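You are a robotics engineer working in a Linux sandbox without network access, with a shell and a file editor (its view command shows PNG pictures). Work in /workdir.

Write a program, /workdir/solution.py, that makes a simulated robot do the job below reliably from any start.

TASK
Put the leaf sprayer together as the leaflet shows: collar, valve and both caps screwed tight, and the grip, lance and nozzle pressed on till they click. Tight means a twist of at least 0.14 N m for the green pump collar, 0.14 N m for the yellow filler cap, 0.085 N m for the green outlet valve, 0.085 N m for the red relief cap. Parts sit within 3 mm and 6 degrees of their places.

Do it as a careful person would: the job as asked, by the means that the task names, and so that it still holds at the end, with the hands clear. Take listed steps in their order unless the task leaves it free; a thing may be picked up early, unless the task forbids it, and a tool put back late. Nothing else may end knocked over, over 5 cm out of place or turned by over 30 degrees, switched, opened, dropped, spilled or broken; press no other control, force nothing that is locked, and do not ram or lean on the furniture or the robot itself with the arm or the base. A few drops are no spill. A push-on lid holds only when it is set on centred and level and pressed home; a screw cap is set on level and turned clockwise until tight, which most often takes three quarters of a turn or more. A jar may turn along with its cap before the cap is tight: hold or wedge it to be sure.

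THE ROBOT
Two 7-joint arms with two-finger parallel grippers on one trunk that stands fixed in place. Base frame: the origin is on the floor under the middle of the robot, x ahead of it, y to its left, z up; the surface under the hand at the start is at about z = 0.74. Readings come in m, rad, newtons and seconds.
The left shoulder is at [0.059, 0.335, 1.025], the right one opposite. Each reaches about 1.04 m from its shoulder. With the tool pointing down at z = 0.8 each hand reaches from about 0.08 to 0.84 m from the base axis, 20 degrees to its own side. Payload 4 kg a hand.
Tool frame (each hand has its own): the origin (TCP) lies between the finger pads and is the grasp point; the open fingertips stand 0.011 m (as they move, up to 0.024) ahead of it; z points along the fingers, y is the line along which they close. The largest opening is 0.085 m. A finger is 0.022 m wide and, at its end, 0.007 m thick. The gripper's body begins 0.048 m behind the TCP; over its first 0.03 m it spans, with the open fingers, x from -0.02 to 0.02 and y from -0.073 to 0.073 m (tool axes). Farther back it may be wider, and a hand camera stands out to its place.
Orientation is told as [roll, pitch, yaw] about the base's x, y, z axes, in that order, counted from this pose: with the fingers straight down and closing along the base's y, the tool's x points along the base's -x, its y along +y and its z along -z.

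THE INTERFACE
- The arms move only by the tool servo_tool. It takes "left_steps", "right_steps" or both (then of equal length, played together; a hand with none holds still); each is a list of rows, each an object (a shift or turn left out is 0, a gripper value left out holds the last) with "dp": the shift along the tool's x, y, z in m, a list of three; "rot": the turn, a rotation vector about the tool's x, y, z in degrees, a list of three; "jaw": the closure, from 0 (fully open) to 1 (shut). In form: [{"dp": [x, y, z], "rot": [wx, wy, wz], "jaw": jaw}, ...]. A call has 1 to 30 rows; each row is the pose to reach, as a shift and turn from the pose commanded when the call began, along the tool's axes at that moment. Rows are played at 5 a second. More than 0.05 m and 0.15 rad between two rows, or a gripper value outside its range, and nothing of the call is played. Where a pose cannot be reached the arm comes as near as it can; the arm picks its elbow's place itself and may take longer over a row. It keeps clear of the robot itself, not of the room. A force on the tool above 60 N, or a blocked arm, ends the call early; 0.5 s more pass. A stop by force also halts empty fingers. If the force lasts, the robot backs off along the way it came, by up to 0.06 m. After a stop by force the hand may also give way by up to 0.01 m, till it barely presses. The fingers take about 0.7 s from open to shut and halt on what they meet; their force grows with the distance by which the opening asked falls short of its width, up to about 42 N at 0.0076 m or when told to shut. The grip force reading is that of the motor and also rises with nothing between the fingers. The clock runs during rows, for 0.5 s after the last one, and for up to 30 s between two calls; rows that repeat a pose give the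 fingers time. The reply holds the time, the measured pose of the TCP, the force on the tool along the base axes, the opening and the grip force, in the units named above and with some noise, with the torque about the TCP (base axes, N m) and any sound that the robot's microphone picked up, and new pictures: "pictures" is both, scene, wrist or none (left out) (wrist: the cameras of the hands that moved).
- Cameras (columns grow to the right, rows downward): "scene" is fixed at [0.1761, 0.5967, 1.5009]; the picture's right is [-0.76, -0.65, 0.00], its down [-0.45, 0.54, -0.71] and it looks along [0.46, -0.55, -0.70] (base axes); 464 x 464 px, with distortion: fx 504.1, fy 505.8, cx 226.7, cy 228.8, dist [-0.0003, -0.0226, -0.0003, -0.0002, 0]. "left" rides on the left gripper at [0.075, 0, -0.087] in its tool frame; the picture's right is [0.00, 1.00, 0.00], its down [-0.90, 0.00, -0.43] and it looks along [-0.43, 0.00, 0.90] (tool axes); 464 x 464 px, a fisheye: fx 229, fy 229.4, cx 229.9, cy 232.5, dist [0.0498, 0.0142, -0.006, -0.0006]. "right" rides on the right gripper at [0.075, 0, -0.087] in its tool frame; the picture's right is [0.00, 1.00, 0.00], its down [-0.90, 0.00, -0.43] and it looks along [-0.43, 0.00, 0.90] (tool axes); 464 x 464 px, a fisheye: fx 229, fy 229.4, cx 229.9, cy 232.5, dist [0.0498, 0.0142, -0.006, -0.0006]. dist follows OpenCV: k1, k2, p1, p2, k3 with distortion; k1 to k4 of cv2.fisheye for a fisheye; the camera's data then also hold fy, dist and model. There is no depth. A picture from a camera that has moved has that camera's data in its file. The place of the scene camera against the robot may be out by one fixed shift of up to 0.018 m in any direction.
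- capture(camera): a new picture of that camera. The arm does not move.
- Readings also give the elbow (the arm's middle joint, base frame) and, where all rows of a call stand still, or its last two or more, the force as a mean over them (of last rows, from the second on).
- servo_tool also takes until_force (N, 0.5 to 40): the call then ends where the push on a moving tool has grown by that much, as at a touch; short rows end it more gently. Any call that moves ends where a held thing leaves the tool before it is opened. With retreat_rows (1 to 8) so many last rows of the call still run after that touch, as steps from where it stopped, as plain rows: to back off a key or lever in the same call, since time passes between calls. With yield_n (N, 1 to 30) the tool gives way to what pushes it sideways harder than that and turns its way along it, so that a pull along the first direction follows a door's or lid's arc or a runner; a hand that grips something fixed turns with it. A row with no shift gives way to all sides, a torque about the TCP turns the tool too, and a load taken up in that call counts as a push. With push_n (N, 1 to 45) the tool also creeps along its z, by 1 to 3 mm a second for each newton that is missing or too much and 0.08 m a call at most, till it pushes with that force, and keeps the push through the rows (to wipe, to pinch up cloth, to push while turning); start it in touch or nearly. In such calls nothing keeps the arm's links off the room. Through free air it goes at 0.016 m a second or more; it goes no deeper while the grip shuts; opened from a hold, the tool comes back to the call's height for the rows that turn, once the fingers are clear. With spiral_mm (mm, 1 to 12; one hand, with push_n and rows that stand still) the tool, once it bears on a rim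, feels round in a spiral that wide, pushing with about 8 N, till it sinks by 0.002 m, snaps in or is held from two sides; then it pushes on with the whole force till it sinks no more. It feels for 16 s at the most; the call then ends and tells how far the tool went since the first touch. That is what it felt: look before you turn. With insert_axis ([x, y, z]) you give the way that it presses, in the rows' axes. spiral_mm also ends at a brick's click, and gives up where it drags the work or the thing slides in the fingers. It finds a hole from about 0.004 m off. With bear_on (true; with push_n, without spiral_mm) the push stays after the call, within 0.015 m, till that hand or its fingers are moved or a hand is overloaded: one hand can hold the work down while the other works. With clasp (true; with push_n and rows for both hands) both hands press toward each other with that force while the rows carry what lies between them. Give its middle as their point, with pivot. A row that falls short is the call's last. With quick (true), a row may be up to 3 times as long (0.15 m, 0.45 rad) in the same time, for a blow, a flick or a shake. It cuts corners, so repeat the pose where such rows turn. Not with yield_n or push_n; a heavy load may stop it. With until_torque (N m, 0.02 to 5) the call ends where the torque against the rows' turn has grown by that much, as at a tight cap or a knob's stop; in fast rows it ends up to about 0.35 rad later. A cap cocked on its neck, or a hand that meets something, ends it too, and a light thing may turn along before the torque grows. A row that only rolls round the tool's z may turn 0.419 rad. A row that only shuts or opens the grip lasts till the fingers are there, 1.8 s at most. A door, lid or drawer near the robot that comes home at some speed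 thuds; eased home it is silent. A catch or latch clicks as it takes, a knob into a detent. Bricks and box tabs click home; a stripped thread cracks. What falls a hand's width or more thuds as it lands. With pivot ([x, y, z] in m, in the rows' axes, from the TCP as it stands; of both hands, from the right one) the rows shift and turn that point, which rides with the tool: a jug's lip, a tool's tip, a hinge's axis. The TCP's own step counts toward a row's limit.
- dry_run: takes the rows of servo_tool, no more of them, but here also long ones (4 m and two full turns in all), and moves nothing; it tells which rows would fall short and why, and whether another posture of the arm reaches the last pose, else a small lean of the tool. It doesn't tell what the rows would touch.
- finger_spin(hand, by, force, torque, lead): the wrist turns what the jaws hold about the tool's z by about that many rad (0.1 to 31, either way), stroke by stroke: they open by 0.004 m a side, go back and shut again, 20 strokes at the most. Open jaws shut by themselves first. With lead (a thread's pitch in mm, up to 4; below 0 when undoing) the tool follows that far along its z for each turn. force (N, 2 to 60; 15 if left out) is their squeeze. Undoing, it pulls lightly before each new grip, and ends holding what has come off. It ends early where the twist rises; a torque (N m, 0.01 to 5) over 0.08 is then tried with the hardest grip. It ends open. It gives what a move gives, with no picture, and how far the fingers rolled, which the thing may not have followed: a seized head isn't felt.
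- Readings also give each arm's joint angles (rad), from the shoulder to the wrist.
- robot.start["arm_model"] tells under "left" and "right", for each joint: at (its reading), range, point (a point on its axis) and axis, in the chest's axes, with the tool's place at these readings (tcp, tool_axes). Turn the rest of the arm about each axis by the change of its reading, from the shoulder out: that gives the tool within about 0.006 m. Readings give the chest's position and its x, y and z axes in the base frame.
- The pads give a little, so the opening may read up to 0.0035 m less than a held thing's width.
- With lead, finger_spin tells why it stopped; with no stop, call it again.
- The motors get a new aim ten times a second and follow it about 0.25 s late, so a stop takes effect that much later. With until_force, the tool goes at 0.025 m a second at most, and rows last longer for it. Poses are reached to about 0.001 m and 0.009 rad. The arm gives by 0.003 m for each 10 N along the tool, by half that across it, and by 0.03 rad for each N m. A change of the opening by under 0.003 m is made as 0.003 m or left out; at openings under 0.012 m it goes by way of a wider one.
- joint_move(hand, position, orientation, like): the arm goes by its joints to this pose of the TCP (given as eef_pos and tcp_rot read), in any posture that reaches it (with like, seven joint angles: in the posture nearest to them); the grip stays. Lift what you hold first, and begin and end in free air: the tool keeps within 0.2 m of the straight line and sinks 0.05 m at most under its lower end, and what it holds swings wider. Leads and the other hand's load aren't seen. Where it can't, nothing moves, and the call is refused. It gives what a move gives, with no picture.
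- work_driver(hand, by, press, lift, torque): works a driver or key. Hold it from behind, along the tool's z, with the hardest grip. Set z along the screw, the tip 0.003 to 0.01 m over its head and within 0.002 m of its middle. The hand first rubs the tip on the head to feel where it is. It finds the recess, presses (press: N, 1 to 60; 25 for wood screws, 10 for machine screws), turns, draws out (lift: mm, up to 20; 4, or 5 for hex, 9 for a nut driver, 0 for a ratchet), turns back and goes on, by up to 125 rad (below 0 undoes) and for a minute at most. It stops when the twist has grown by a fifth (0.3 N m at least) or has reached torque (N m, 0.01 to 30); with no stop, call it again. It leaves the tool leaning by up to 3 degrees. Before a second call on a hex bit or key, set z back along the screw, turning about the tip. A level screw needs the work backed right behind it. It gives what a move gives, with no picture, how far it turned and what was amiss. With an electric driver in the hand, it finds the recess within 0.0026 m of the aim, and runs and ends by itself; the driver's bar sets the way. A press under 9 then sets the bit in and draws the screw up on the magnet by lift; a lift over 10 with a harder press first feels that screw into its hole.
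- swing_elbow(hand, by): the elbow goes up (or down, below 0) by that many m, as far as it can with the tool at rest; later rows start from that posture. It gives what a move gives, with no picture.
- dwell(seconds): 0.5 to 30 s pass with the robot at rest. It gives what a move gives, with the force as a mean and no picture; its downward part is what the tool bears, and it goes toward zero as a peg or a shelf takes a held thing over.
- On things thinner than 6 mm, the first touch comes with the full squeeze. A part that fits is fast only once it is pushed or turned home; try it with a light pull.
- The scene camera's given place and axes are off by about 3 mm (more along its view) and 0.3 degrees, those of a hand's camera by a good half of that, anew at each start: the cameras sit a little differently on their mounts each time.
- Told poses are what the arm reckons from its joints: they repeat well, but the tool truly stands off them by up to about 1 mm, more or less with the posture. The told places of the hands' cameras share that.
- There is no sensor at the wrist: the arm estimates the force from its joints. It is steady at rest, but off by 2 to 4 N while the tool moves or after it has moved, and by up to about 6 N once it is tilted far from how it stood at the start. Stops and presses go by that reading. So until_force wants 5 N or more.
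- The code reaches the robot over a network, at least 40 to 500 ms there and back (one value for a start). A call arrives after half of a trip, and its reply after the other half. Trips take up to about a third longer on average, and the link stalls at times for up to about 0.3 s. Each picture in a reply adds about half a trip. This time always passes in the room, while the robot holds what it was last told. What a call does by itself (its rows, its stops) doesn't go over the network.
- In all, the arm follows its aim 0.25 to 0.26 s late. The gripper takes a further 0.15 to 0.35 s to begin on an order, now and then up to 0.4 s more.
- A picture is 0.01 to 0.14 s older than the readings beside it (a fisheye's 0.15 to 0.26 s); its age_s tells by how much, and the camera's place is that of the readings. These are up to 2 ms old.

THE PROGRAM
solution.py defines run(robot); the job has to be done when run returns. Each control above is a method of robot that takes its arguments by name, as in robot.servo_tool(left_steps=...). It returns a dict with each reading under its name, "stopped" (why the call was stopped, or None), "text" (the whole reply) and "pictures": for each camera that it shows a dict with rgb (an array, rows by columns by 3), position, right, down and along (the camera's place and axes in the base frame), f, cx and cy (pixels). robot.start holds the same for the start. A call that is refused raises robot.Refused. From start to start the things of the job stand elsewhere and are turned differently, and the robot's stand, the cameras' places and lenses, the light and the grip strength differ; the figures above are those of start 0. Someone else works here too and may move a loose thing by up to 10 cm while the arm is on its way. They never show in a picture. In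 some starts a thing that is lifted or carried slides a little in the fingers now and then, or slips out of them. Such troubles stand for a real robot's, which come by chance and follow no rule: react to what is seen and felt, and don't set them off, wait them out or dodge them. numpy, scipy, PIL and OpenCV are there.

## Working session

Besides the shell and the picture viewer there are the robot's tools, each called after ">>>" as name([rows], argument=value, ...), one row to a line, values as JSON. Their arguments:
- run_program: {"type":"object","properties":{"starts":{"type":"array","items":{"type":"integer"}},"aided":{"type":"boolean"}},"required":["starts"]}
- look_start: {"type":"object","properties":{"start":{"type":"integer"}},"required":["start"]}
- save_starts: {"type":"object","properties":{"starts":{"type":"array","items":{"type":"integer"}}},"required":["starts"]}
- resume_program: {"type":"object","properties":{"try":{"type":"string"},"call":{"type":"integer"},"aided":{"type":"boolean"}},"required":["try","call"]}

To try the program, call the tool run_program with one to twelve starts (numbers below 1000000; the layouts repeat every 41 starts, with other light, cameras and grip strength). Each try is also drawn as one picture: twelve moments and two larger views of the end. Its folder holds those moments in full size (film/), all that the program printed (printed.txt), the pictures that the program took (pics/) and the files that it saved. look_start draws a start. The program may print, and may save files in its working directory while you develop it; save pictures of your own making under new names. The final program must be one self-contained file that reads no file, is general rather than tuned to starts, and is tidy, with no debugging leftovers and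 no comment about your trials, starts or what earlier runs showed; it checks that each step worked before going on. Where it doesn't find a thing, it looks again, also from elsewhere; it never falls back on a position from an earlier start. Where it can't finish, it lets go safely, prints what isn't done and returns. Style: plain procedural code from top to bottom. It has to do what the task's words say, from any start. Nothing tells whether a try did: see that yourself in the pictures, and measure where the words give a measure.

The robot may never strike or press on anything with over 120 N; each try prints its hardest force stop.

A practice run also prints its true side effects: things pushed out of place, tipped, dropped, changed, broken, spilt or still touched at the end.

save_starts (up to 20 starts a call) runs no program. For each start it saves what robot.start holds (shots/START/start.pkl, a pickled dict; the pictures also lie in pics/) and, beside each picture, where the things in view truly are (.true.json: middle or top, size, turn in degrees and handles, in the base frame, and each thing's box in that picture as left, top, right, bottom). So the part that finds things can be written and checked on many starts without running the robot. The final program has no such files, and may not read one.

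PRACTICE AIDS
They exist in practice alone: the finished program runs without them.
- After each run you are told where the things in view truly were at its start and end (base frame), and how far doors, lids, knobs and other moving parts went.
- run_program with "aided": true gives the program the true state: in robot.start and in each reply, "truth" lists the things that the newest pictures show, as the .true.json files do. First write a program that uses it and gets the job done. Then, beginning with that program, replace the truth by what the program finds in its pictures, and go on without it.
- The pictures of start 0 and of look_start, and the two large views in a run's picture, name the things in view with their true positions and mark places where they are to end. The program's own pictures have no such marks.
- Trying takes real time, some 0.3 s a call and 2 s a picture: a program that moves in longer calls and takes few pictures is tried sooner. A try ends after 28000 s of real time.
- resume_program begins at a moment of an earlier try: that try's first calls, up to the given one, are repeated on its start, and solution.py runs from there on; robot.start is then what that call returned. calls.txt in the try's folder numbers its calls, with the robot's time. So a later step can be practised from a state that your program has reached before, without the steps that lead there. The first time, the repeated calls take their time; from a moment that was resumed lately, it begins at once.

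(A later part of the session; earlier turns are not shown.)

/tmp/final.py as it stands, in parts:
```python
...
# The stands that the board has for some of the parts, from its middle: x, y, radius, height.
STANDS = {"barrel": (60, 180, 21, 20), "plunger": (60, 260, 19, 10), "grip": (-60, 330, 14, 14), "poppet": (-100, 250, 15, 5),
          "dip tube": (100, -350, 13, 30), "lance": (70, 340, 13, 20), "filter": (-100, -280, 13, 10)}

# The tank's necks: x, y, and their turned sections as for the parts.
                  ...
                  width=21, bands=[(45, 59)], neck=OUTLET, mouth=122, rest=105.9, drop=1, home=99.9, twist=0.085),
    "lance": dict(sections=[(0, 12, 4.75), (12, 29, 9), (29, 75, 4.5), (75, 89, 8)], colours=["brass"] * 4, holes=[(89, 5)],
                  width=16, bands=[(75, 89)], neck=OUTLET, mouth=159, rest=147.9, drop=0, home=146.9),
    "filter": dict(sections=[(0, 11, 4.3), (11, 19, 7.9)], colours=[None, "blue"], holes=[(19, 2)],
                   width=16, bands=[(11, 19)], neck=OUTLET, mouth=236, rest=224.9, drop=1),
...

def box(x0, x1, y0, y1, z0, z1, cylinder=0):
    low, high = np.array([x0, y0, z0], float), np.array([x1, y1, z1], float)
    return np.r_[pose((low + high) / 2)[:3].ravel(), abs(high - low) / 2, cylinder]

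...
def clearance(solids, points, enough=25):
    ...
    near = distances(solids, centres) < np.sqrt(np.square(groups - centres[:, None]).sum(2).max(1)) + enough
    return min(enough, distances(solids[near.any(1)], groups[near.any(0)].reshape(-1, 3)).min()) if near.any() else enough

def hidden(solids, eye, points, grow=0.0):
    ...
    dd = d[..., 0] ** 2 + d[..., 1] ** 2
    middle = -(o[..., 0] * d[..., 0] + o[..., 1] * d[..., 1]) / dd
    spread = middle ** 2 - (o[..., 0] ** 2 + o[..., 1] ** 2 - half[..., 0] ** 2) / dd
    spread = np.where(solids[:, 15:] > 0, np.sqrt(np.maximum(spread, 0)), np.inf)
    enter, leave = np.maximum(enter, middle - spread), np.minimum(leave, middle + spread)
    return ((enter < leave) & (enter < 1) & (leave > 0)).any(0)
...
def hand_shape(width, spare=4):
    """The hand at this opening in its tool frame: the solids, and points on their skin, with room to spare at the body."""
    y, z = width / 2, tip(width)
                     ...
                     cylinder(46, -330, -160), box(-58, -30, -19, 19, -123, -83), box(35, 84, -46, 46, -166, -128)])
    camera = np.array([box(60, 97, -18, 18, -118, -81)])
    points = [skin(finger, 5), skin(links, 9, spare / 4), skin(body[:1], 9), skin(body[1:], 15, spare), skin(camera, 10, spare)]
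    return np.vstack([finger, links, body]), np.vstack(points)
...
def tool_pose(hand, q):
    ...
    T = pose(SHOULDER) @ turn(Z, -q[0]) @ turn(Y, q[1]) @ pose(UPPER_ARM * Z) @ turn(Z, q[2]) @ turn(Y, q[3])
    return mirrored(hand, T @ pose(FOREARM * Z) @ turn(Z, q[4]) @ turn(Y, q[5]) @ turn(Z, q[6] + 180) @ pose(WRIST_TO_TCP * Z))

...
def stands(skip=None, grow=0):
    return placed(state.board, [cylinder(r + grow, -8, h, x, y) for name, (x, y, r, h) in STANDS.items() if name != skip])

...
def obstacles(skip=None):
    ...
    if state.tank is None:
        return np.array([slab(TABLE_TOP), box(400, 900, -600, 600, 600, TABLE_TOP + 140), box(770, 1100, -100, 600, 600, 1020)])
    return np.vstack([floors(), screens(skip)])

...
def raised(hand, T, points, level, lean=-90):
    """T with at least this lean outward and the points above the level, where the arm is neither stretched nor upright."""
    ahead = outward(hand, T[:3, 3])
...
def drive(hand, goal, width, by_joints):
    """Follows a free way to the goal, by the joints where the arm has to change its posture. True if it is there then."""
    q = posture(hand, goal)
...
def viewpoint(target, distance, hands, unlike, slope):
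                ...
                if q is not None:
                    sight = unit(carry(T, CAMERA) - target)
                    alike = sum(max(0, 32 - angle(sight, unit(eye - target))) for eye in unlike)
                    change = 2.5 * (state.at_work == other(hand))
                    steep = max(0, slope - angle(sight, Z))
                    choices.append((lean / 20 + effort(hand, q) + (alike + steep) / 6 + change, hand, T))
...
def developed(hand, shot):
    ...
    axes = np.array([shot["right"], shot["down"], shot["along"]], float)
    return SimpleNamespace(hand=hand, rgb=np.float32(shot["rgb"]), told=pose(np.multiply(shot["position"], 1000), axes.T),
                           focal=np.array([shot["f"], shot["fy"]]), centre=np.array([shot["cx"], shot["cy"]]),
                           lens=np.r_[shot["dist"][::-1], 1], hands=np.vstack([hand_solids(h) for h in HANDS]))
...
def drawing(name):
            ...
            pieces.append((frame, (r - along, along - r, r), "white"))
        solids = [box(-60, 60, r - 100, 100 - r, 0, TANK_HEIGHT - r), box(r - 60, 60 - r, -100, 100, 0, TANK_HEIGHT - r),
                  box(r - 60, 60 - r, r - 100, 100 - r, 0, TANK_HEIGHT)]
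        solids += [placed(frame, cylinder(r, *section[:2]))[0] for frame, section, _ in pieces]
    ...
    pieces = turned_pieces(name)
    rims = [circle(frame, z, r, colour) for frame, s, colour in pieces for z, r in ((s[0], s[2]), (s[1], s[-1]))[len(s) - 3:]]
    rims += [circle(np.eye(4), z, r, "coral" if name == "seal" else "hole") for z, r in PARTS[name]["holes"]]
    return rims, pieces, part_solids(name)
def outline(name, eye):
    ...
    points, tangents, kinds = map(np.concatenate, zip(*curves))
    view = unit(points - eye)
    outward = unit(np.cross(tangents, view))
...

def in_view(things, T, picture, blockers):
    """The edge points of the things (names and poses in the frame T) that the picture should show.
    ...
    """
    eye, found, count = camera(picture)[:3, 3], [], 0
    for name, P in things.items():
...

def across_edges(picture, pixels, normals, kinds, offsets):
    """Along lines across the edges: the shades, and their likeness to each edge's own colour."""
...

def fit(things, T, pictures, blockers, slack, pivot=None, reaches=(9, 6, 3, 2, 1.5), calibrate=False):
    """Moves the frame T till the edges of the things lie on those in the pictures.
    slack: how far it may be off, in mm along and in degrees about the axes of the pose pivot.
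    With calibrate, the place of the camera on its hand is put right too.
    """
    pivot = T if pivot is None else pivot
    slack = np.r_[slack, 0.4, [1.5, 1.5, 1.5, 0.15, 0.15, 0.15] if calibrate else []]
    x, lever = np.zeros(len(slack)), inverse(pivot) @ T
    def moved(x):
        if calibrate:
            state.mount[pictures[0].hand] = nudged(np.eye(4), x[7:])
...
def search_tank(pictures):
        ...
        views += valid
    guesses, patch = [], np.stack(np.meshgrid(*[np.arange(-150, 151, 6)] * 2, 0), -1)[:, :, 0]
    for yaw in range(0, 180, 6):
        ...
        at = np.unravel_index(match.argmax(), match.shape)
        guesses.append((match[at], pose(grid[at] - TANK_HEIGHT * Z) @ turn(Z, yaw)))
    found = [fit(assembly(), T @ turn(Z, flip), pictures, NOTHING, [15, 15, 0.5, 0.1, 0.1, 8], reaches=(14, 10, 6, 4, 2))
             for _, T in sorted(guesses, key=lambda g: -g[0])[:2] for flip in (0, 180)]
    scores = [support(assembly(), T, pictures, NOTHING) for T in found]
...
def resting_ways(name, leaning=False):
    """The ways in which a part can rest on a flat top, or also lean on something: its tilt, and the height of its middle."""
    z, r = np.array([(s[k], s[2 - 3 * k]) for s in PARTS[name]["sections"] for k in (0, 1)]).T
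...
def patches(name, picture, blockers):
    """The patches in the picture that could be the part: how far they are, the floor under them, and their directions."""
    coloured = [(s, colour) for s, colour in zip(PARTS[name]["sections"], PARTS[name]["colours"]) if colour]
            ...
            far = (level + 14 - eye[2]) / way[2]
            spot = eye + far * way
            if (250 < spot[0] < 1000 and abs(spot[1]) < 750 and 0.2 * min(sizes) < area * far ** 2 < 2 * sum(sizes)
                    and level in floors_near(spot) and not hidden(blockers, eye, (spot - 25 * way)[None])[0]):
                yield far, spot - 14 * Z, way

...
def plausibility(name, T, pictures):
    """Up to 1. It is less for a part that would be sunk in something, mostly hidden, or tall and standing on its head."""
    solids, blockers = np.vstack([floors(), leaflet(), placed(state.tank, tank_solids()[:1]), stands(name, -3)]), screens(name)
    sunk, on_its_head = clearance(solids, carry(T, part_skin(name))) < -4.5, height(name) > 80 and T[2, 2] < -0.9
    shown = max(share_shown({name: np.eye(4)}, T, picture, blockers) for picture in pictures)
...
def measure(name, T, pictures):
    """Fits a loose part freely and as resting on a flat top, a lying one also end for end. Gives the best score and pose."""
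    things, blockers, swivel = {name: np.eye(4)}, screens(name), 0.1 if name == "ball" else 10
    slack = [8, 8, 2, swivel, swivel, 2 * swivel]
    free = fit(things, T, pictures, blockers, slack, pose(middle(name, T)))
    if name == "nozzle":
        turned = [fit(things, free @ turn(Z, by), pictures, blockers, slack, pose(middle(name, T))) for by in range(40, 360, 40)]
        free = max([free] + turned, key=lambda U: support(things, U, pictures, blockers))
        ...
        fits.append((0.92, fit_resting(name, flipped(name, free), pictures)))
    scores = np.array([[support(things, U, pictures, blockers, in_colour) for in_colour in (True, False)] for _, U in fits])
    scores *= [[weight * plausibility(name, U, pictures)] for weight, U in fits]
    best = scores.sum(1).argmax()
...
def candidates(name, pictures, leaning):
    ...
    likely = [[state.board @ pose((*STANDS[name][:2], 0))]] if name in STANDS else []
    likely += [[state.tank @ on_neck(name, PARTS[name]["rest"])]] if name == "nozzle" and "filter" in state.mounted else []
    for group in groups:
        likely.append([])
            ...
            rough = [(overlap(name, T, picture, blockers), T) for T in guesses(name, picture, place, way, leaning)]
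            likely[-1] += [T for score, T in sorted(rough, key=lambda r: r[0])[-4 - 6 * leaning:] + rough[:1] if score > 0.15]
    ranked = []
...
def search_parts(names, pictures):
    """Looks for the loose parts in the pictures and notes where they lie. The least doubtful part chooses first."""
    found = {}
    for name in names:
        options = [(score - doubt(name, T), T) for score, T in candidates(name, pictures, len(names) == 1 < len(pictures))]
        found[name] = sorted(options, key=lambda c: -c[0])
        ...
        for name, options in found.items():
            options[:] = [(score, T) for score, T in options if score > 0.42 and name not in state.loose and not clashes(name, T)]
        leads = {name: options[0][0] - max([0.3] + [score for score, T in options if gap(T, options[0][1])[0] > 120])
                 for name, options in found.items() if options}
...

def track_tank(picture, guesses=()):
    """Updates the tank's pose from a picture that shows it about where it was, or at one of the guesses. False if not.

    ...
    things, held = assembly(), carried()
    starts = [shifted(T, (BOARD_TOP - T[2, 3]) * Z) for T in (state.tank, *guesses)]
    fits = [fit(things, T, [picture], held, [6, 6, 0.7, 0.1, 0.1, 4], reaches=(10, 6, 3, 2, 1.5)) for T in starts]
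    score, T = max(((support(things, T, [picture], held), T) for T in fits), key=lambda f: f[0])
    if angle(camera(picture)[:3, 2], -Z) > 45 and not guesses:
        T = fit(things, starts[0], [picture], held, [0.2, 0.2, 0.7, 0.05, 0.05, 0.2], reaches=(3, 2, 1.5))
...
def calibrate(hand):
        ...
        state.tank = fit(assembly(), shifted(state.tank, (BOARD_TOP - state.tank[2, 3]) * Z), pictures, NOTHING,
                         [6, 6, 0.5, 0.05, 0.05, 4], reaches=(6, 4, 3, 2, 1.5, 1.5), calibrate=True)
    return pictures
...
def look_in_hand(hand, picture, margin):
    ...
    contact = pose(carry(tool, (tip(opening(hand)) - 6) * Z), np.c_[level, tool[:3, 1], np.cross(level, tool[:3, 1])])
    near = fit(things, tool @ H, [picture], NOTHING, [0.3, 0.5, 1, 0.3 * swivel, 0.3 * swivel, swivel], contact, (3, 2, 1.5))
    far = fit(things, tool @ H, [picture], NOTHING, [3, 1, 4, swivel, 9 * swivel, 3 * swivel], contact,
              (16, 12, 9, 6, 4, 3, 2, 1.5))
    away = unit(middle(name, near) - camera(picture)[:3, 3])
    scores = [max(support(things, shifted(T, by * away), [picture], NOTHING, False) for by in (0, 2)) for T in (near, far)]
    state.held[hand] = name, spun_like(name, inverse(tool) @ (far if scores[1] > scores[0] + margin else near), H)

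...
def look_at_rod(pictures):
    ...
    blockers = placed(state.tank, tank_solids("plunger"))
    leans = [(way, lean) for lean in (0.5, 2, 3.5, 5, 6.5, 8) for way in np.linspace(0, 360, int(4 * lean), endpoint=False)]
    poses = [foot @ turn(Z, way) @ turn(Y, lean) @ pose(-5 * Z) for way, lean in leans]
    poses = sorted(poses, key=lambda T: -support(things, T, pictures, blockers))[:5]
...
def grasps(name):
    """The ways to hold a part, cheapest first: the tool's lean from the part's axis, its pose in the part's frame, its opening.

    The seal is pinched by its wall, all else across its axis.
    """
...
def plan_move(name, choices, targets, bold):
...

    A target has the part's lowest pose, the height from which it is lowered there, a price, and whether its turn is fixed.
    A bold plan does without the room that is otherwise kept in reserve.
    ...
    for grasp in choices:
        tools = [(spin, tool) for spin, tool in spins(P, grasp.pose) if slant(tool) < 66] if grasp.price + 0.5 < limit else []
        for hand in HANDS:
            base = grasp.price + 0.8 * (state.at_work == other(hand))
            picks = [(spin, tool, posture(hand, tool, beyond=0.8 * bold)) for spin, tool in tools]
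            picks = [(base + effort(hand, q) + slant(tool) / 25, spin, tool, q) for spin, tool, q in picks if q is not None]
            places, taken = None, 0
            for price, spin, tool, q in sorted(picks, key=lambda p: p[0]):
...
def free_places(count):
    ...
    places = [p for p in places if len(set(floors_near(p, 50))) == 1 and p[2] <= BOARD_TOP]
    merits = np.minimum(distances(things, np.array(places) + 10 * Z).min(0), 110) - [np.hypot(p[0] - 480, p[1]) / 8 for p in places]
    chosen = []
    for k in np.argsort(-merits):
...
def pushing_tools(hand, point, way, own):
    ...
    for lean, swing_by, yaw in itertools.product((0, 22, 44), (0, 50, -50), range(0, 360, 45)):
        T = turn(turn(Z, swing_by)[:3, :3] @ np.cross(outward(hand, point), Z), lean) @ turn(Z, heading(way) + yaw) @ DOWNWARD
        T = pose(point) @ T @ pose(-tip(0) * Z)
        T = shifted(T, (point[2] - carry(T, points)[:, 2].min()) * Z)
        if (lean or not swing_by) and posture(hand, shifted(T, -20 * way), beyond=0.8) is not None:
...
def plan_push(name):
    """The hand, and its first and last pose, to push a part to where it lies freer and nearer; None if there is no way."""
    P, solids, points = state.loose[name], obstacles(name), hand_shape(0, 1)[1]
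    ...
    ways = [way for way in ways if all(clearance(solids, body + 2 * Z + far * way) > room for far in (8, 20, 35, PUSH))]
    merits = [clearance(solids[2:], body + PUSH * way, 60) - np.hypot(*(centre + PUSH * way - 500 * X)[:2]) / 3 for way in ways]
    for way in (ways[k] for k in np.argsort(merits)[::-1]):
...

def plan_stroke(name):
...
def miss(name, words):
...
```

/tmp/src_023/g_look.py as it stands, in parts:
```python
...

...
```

```bash
cd /workdir; rm -rf /tmp/src_pre; cp -r src /tmp/src_pre; cat > /tmp/e2.py <<'EOF'
import sys; sys.path.insert(0,'/workdir/dev')
from ed import *
a='src/a_const.py'
sub(a,'''"grip": (-60, 330, 14, 14), "poppet": (-100, 250, 15, 5),
          "dip tube": (100, -350, 13, 30), "lance": (70, 340, 13, 20), "filter": (-100, -280, 13, 10)}''','''"grip": (-60, 330, 14, 14),
          "poppet": (-100, 250, 15, 5), "dip tube": (100, -350, 13, 30), "lance": (70, 340, 13, 20),
          "filter": (-100, -280, 13, 10)}''')
sub(a,'''(75, 89, 8)], colours=["brass"] * 4, holes=[(89, 5)],
''','''(75, 89, 8)], colours=["brass"] * 4,
                  holes=[(89, 5)],
''')
b='src/b_geom.py'
sub(b,'''    return min(enough, distances(solids[near.any(1)], groups[near.any(0)].reshape(-1, 3)).min()) if near.any() else enough''',
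'''    if not near.any():
        return enough
    return min(enough, distances(solids[near.any(1)], groups[near.any(0)].reshape(-1, 3)).min())''')
sub(b,'"""The hand at this opening in its tool frame: the solids, and points on their skin, with room to spare at the body."""','"""The hand at this opening in its tool frame: its solids, and points on its skin, with room to spare behind."""')
sub(b,'''    camera = np.array([box(60, 97, -18, 18, -118, -81)])
    points = [skin(finger, 5), skin(links, 9, spare / 4), skin(body[:1], 9), skin(body[1:], 15, spare), skin(camera, 10, spare)]''',
'''    camera_case = np.array([box(60, 97, -18, 18, -118, -81)])
    points = [skin(finger, 5), skin(links, 9, spare / 4), skin(body[:1], 9), skin(body[1:], 15, spare),
              skin(camera_case, 10, spare)]''')
sub(b,'''    return mirrored(hand, T @ pose(FOREARM * Z) @ turn(Z, q[4]) @ turn(Y, q[5]) @ turn(Z, q[6] + 180) @ pose(WRIST_TO_TCP * Z))''',
'''    T = T @ pose(FOREARM * Z) @ turn(Z, q[4]) @ turn(Y, q[5]) @ turn(Z, q[6] + 180) @ pose(WRIST_TO_TCP * Z)
    return mirrored(hand, T)''')
sub(b,'z0, z1, cylinder=0):','z0, z1, curved=0):'); sub(b,'abs(high - low) / 2, cylinder]','abs(high - low) / 2, curved]')
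sub(b,'''    middle = -(o[..., 0]''','''    closest = -(o[..., 0]'''); sub(b,'spread = middle ** 2','spread = closest ** 2'); sub(b,'np.maximum(enter, middle - spread), np.minimum(leave, middle + spread)','np.maximum(enter, closest - spread), np.minimum(leave, closest + spread)')
c='src/c_world.py'
sub(c,'''    return placed(state.board, [cylinder(r + grow, -8, h, x, y) for name, (x, y, r, h) in STANDS.items() if name != skip])''',
'''    solids = [cylinder(r + grow, -8, h, x, y) for name, (x, y, r, h) in STANDS.items() if name != skip]
    return placed(state.board, solids)''')
sub(c,'''TABLE_TOP + 140), box(770''','''TABLE_TOP + 140),
                         box(770''')
d='src/d_motion.py'
sub(d,'"""T with at least this lean outward and the points above the level, where the arm is neither stretched nor upright."""','"""T with at least this lean outward and the points above the level, the arm neither stretched nor upright."""')
sub(d,'"""Follows a free way to the goal, by the joints where the arm has to change its posture. True if it is there then."""','"""Follows a free way to the goal, by the joints where the arm has to change its posture. True if it gets there."""')
sub(d,'''                    sight = unit(carry(T, CAMERA) - target)
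                    alike = sum(max(0, 32 - angle(sight, unit(eye - target))) for eye in unlike)''','''                    side = unit(carry(T, CAMERA) - target)
                    alike = sum(max(0, 32 - angle(side, unit(eye - target))) for eye in unlike)''')
sub(d,'slope - angle(sight, Z)','slope - angle(side, Z)')
e='src/e_vision.py'
sub(e,'''    return SimpleNamespace(hand=hand, rgb=np.float32(shot["rgb"]), told=pose(np.multiply(shot["position"], 1000), axes.T),
''','''    told = pose(np.multiply(shot["position"], 1000), axes.T)
    return SimpleNamespace(hand=hand, rgb=np.float32(shot["rgb"]), told=told,
''')
sub(e,'''TANK_HEIGHT - r), box(r - 60, 60 - r, -100, 100, 0, TANK_HEIGHT - r),''','''TANK_HEIGHT - r),
                  box(r - 60, 60 - r, -100, 100, 0, TANK_HEIGHT - r),''')
sub(e,'''for frame, s, colour in pieces for z, r in ((s[0]''','''for frame, s, colour in pieces
            for z, r in ((s[0]''')
between(e,'    view = unit(points - eye)','def in_view(','''    rays = unit(points - eye)
    out = unit(np.cross(tangents, rays))
    plus, minus = (hidden(solids, eye, eye + 3 * (points + side * out - eye)) for side in (0.8, -0.8))
    hole = kinds == "hole"
    flip = np.where(hole, (out * np.cross(tangents, Z)).sum(1) < 0, plus & ~minus)
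    out[flip] *= -1
    kinds[(plus == minus) & ~hole] = "inner"
    keep = ~hidden(solids, eye, points - 0.5 * rays, -0.25) & ((name != "tank") | (kinds != "inner"))
    return points[keep], out[keep], kinds[keep]


''')
s=open('/workdir/'+e).read(); i=s.index('    eye, found, count = camera'); j=s.index('def across_edges')
open('/workdir/'+e,'w').write(s[:i]+s[i:j].replace('outward','out')+s[j:])
sub(e,'reaches=(9, 6, 3, 2, 1.5), calibrate=False):','reaches=(9, 6, 3, 2, 1.5), with_camera=False):')
sub(e,'With calibrate, the place of the camera on its hand is put right too.','with_camera: the place of the camera on its hand is put right too.')
sub(e,'0.15] if calibrate else','0.15] if with_camera else'); sub(e,'        if calibrate:','        if with_camera:')
f='src/f_find.py'
sub(f,'    guesses, patch = [], np','    peaks, patch = [], np'); sub(f,'        guesses.append((match[at]','        peaks.append((match[at]')
sub(f,'''    found = [fit(assembly(), T @ turn(Z, flip), pictures, NOTHING, [15, 15, 0.5, 0.1, 0.1, 8], reaches=(14, 10, 6, 4, 2))
             for _, T in sorted(guesses, key=lambda g: -g[0])[:2] for flip in (0, 180)]''','''    starts = [T @ turn(Z, flip) for _, T in sorted(peaks, key=lambda g: -g[0])[:2] for flip in (0, 180)]
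    found = [fit(assembly(), T, pictures, NOTHING, [15, 15, 0.5, 0.1, 0.1, 8], None, (14, 10, 6, 4, 2)) for T in starts]''')
sub(f,'"""The ways in which a part can rest on a flat top, or also lean on something: its tilt, and the height of its middle."""','"""The ways in which a part can rest on a flat top, or also lean: its tilt, and the height of its middle."""')
sub(f,'"""The patches in the picture that could be the part: how far they are, the floor under them, and their directions."""','"""The patches in the picture that could be the part: their distances, the floor under them, their directions."""')
sub(f,'''            spot = eye + far * way
            if (250 < spot[0] < 1000 and abs(spot[1]) < 750 and 0.2 * min(sizes) < area * far ** 2 < 2 * sum(sizes)
                    and level in floors_near(spot) and not hidden(blockers, eye, (spot - 25 * way)[None])[0]):
                yield far, spot - 14 * Z, way''','''            place = eye + far * way
            if (250 < place[0] < 1000 and abs(place[1]) < 750 and 0.2 * min(sizes) < area * far ** 2 < 2 * sum(sizes)
                    and level in floors_near(place) and not hidden(blockers, eye, (place - 25 * way)[None])[0]):
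                yield far, place - 14 * Z, way''')
sub(f,'"""Up to 1. It is less for a part that would be sunk in something, mostly hidden, or tall and standing on its head."""','"""Up to 1; less for a part that would be sunk in something, mostly hidden, or tall and standing on its head."""')
sub(f,'''    solids, blockers = np.vstack([floors(), leaflet(), placed(state.tank, tank_solids()[:1]), stands(name, -3)]), screens(name)
''','''    solids = np.vstack([floors(), leaflet(), placed(state.tank, tank_solids()[:1]), stands(name, -3)])
    blockers = screens(name)
''')
sub(f,'"""Fits a loose part freely and as resting on a flat top, a lying one also end for end. Gives the best score and pose."""','"""Fits a loose part freely and as resting on a flat top, a lying one also end for end. Gives score and pose."""')
sub(f,'''slack, pose(middle(name, T))) for by in range(40, 360, 40)]''','''slack, pose(middle(name, T)))
                  for by in range(40, 360, 40)]''')
sub(f,'''for in_colour in (True, False)] for _, U in fits])''','''for in_colour in (True, False)]
                       for _, U in fits])''')
sub(f,'''    likely += [[state.tank @ on_neck(name, PARTS[name]["rest"])]] if name == "nozzle" and "filter" in state.mounted else []
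''','''    if name == "nozzle" and "filter" in state.mounted:
        likely.append([state.tank @ on_neck(name, PARTS[name]["rest"])])
''')
sub(f,'''            likely[-1] += [T for score, T in sorted(rough, key=lambda r: r[0])[-4 - 6 * leaning:] + rough[:1] if score > 0.15]''',
'''            best = sorted(rough, key=lambda r: r[0])[-4 - 6 * leaning:]
            likely[-1] += [T for score, T in best + rough[:1] if score > 0.15]''')
sub(f,'''    found = {}
    for name in names:
        options = [(score - doubt(name, T), T) for score, T in candidates(name, pictures, len(names) == 1 < len(pictures))]''','''    found, leaning = {}, len(names) == 1 and len(pictures) > 1
    for name in names:
        options = [(score - doubt(name, T), T) for score, T in candidates(name, pictures, leaning)]''')
sub(f,'''for score, T in options if score > 0.42 and name not in state.loose and not clashes(name, T)]''','''for score, T in options
                          if score > 0.42 and name not in state.loose and not clashes(name, T)]''')
g='src/g_look.py'
sub(g,'def track_tank(picture, guesses=()):','def track_tank(picture, others=()):')
sub(g,'"""Updates the tank\'s pose from a picture that shows it about where it was, or at one of the guesses. False if not.','"""Updates the tank\'s pose from a picture that shows it about where it was, or at one of the others. False if not.')
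sub(g,'(state.tank, *guesses)]','(state.tank, *others)]'); sub(g,'> 45 and not guesses:','> 45 and not others:')
sub(g,'calibrate=True)','with_camera=True)')
sub(g,'''    near = fit(things, tool @ H, [picture], NOTHING, [0.3, 0.5, 1, 0.3 * swivel, 0.3 * swivel, swivel], contact, (3, 2, 1.5))''','''    near = fit(things, tool @ H, [picture], NOTHING, [0.3, 0.5, 1, 0.3 * swivel, 0.3 * swivel, swivel], contact,
               (3, 2, 1.5))''')
sub(g,'''for by in (0, 2)) for T in (near, far)]''','''for by in (0, 2))
              for T in (near, far)]''')
sub(g,'''(0.5, 2, 3.5, 5, 6.5, 8) for way in np.linspace''','''(0.5, 2, 3.5, 5, 6.5, 8)
             for way in np.linspace''')
h='src/h_plan.py'
sub(h,'''"""The ways to hold a part, cheapest first: the tool's lean from the part's axis, its pose in the part's frame, its opening.

    The seal''','''"""The ways to hold a part, cheapest first: the tool's lean, its pose in the part's frame, and its opening.

    The seal''')
sub(h,"A target has the part's lowest pose, the height from which it is lowered there, a price, and whether its turn is fixed.","A target tells the part's lowest pose, the height that it is lowered from, a price, and whether its turn is fixed.")
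sub(h,'''        tools = [(spin, tool) for spin, tool in spins(P, grasp.pose) if slant(tool) < 66] if grasp.price + 0.5 < limit else []
''','''        if grasp.price + 0.5 >= limit:
            continue
        tools = [(spin, tool) for spin, tool in spins(P, grasp.pose) if slant(tool) < 66]
''')
sub(h,'''spin, tool, q) for spin, tool, q in picks if q is not None]''','''spin, tool, q)
                     for spin, tool, q in picks if q is not None]''')
sub(h,'''    merits = np.minimum(distances(things, np.array(places) + 10 * Z).min(0), 110) - [np.hypot(p[0] - 480, p[1]) / 8 for p in places]
''','''    room = np.minimum(distances(things, np.array(places) + 10 * Z).min(0), 110)
    merits = room - [np.hypot(p[0] - 480, p[1]) / 8 for p in places]
''')
sub(h,'''        T = turn(turn(Z, swing_by)[:3, :3] @ np.cross(outward(hand, point), Z), lean) @ turn(Z, heading(way) + yaw) @ DOWNWARD
        T = pose(point) @ T @ pose(-tip(0) * Z)
''','''        hinge = turn(Z, swing_by)[:3, :3] @ np.cross(outward(hand, point), Z)
        T = pose(point) @ turn(hinge, lean) @ turn(Z, heading(way) + yaw) @ DOWNWARD @ pose(-tip(0) * Z)
''')
sub(h,'"""The hand, and its first and last pose, to push a part to where it lies freer and nearer; None if there is no way."""','"""The hand, and its first and last pose, to push a part to where it lies freer and nearer; or None."""')
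sub(h,'''[:2]) / 3 for way in ways]''','''[:2]) / 3
              for way in ways]''')
s=open('/workdir/'+h).read(); i=s.index('def plan_stroke'); import re
open('/workdir/'+h,'w').write(s[:i]+re.sub(r'\brun\b','arc',s[i:]))
i_='src/i_steps.py'
sub(i_,'"""Notes that a part could not be taken where it seemed to lie, so that it is looked for again. Gives the trouble."""','"""Notes that a part was not to be had where it seemed to lie, so that it is looked for anew. Gives the trouble."""')
sub(i_,'''"""The poses through which a part goes onto its neck, in the tank's frame. The collar first meets the leaning rod."""''','''"""The poses in the tank's frame by which a part goes onto its neck. The collar first meets the leaning rod."""''')
sub(i_,'''    plan = plan_move(name, grasps(name), neck_targets(name), False) or plan_move(name, grasps(name), neck_targets(name), True)
''','''    targets = neck_targets(name)
    plan = plan_move(name, grasps(name), targets, False) or plan_move(name, grasps(name), targets, True)
''')
sub(i_,'''    if not track_tank(photograph(hand), [swung(before, axis, -by) for by in np.arange(min(degrees, 8), degrees + 1, 8)]):
''','''    turned = [swung(before, axis, -by) for by in np.arange(min(degrees, 8), degrees + 1, 8)]
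    if not track_tank(photograph(hand), turned):
''')
sub(i_,'"""After a step has gone wrong: frees the hands, and looks at the tank and at the loose part that lies under this one."""','"""After a step has gone wrong: frees the hands, and looks at the tank and at the loose part under this one."""')
EOF
python /tmp/e2.py; awk '{ if (length($0)>120) print FILENAME":"FNR": "$0 }' src/*.py; cat src/[a-z]_*.py > /tmp/final.py; python - <<'EOF'
import ast,re,collections,builtins
s=open('/tmp/final.py').read(); t=ast.parse(s)
names=[n.name for n in t.body if isinstance(n,(ast.FunctionDef,ast.ClassDef))]
for n in t.body:
    if isinstance(n,ast.Assign):
        for x in ast.walk(n.targets[0]):
            if isinstance(x,ast.Name): names.append(x.id)
    if isinstance(n,(ast.Import,ast.ImportFrom)): names+=[a.asname or a.name for a in n.names]
for f in t.body:
    if isinstance(f,ast.FunctionDef):
        used={x.id for x in ast.walk(f) if isinstance(x,ast.Name) and isinstance(x.ctx,ast.Load)}
        st={x.id for x in ast.walk(f) if isinstance(x,ast.Name) and isinstance(x.ctx,ast.Store)}|{a.arg for a in ast.walk(f) if isinstance(a,ast.arg)}|{x.name for x in ast.walk(f) if isinstance(x,(ast.FunctionDef,ast.ExceptHandler)) and x is not f}
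        if st-used-{'_',None}: print(f.name,'unused',st-used)
        if st&set(names): print(f.name,'shadows',st&set(names))
        if used-st-set(names)-set(dir(builtins)): print(f.name,'UNDEFINED',used-st-set(names)-set(dir(builtins)))
EOF
diff <(cat /tmp/src_pre/[a-z]_*.py) /tmp/final.py | grep -c '^[<>]'; grep -n "calibrate=" dev/*.py | head
```

```text
203
dev/t2.py:9:        T=fit({'tank':np.eye(4)},nudged(K,np.array([5,-6,0,0,0,3])),V,NONE,[15,15,1,.1,.1,8],reaches=(12,8,5,3,2,2,1.5,1.5),calibrate=True)
dev/t3.py:11:            T=fit({'tank':np.eye(4)},nudged(K,np.array([5,-6,0,0,0,3])),V,NONE,[15,15,.5,.1,.1,8],reaches=(12,8,5,3,2,2,1.5,1.5),calibrate=True)
dev/vt.py:31:        state.tank=state.board=fit({'tank':np.eye(4)},K,V,NONE,[15,15,.5,.1,.1,8],reaches=(8,5,3,2,1.5),calibrate=True); balance_white(V)
```

```bash
cd /workdir; export OMP_NUM_THREADS=1 OPENBLAS_NUM_THREADS=1; sed -i 's/calibrate=True/with_camera=True/' dev/vt.py; python - <<'EOF'
import sys; sys.path.insert(0,'/workdir/dev')
from ed import *
sub('src/g_look.py','''    choice = viewpoint(np.array(target, float), distance, hands, [camera(p)[:3, 3] for p in unlike], slope)
    if not choice:
        return []
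    travel(*choice)
    return [photograph(choice[0])]
''','''    for _ in range(2):
        choice = viewpoint(np.array(target, float), distance, hands, [camera(p)[:3, 3] for p in unlike], slope)
        if choice and attempt(travel, *choice):
            return [photograph(choice[0])]
    return []
''')
EOF
grep -l Traceback runs/0{19,2}*/log.txt; python dev/sim.py 7 | cut -c1-250 & python dev/e_close.py '023_start54' | tail -5; wait; cat src/[a-z]_*.py dev/log.py > solution.py; rm -rf /tmp/src_025; cp -r src /tmp/src_025
```

```text
21 err [1.23, 1.48, 1.67, 1.8] tilt [3.0, 3.0] fails 0
== start 7
The sprayer is put together.
  tank [710.  -49.5] cpu 25 sim 724 jm 1 ['seal HIT -3.4', 'c:(16, 120)', 'r:(0, 100)', 'y:(0, 320)', 'v:(16, 90)', 'nozzle right lean 90', 'stage nozzle', 'nozzle right lean 68', 'nozzle right lean 24']
```

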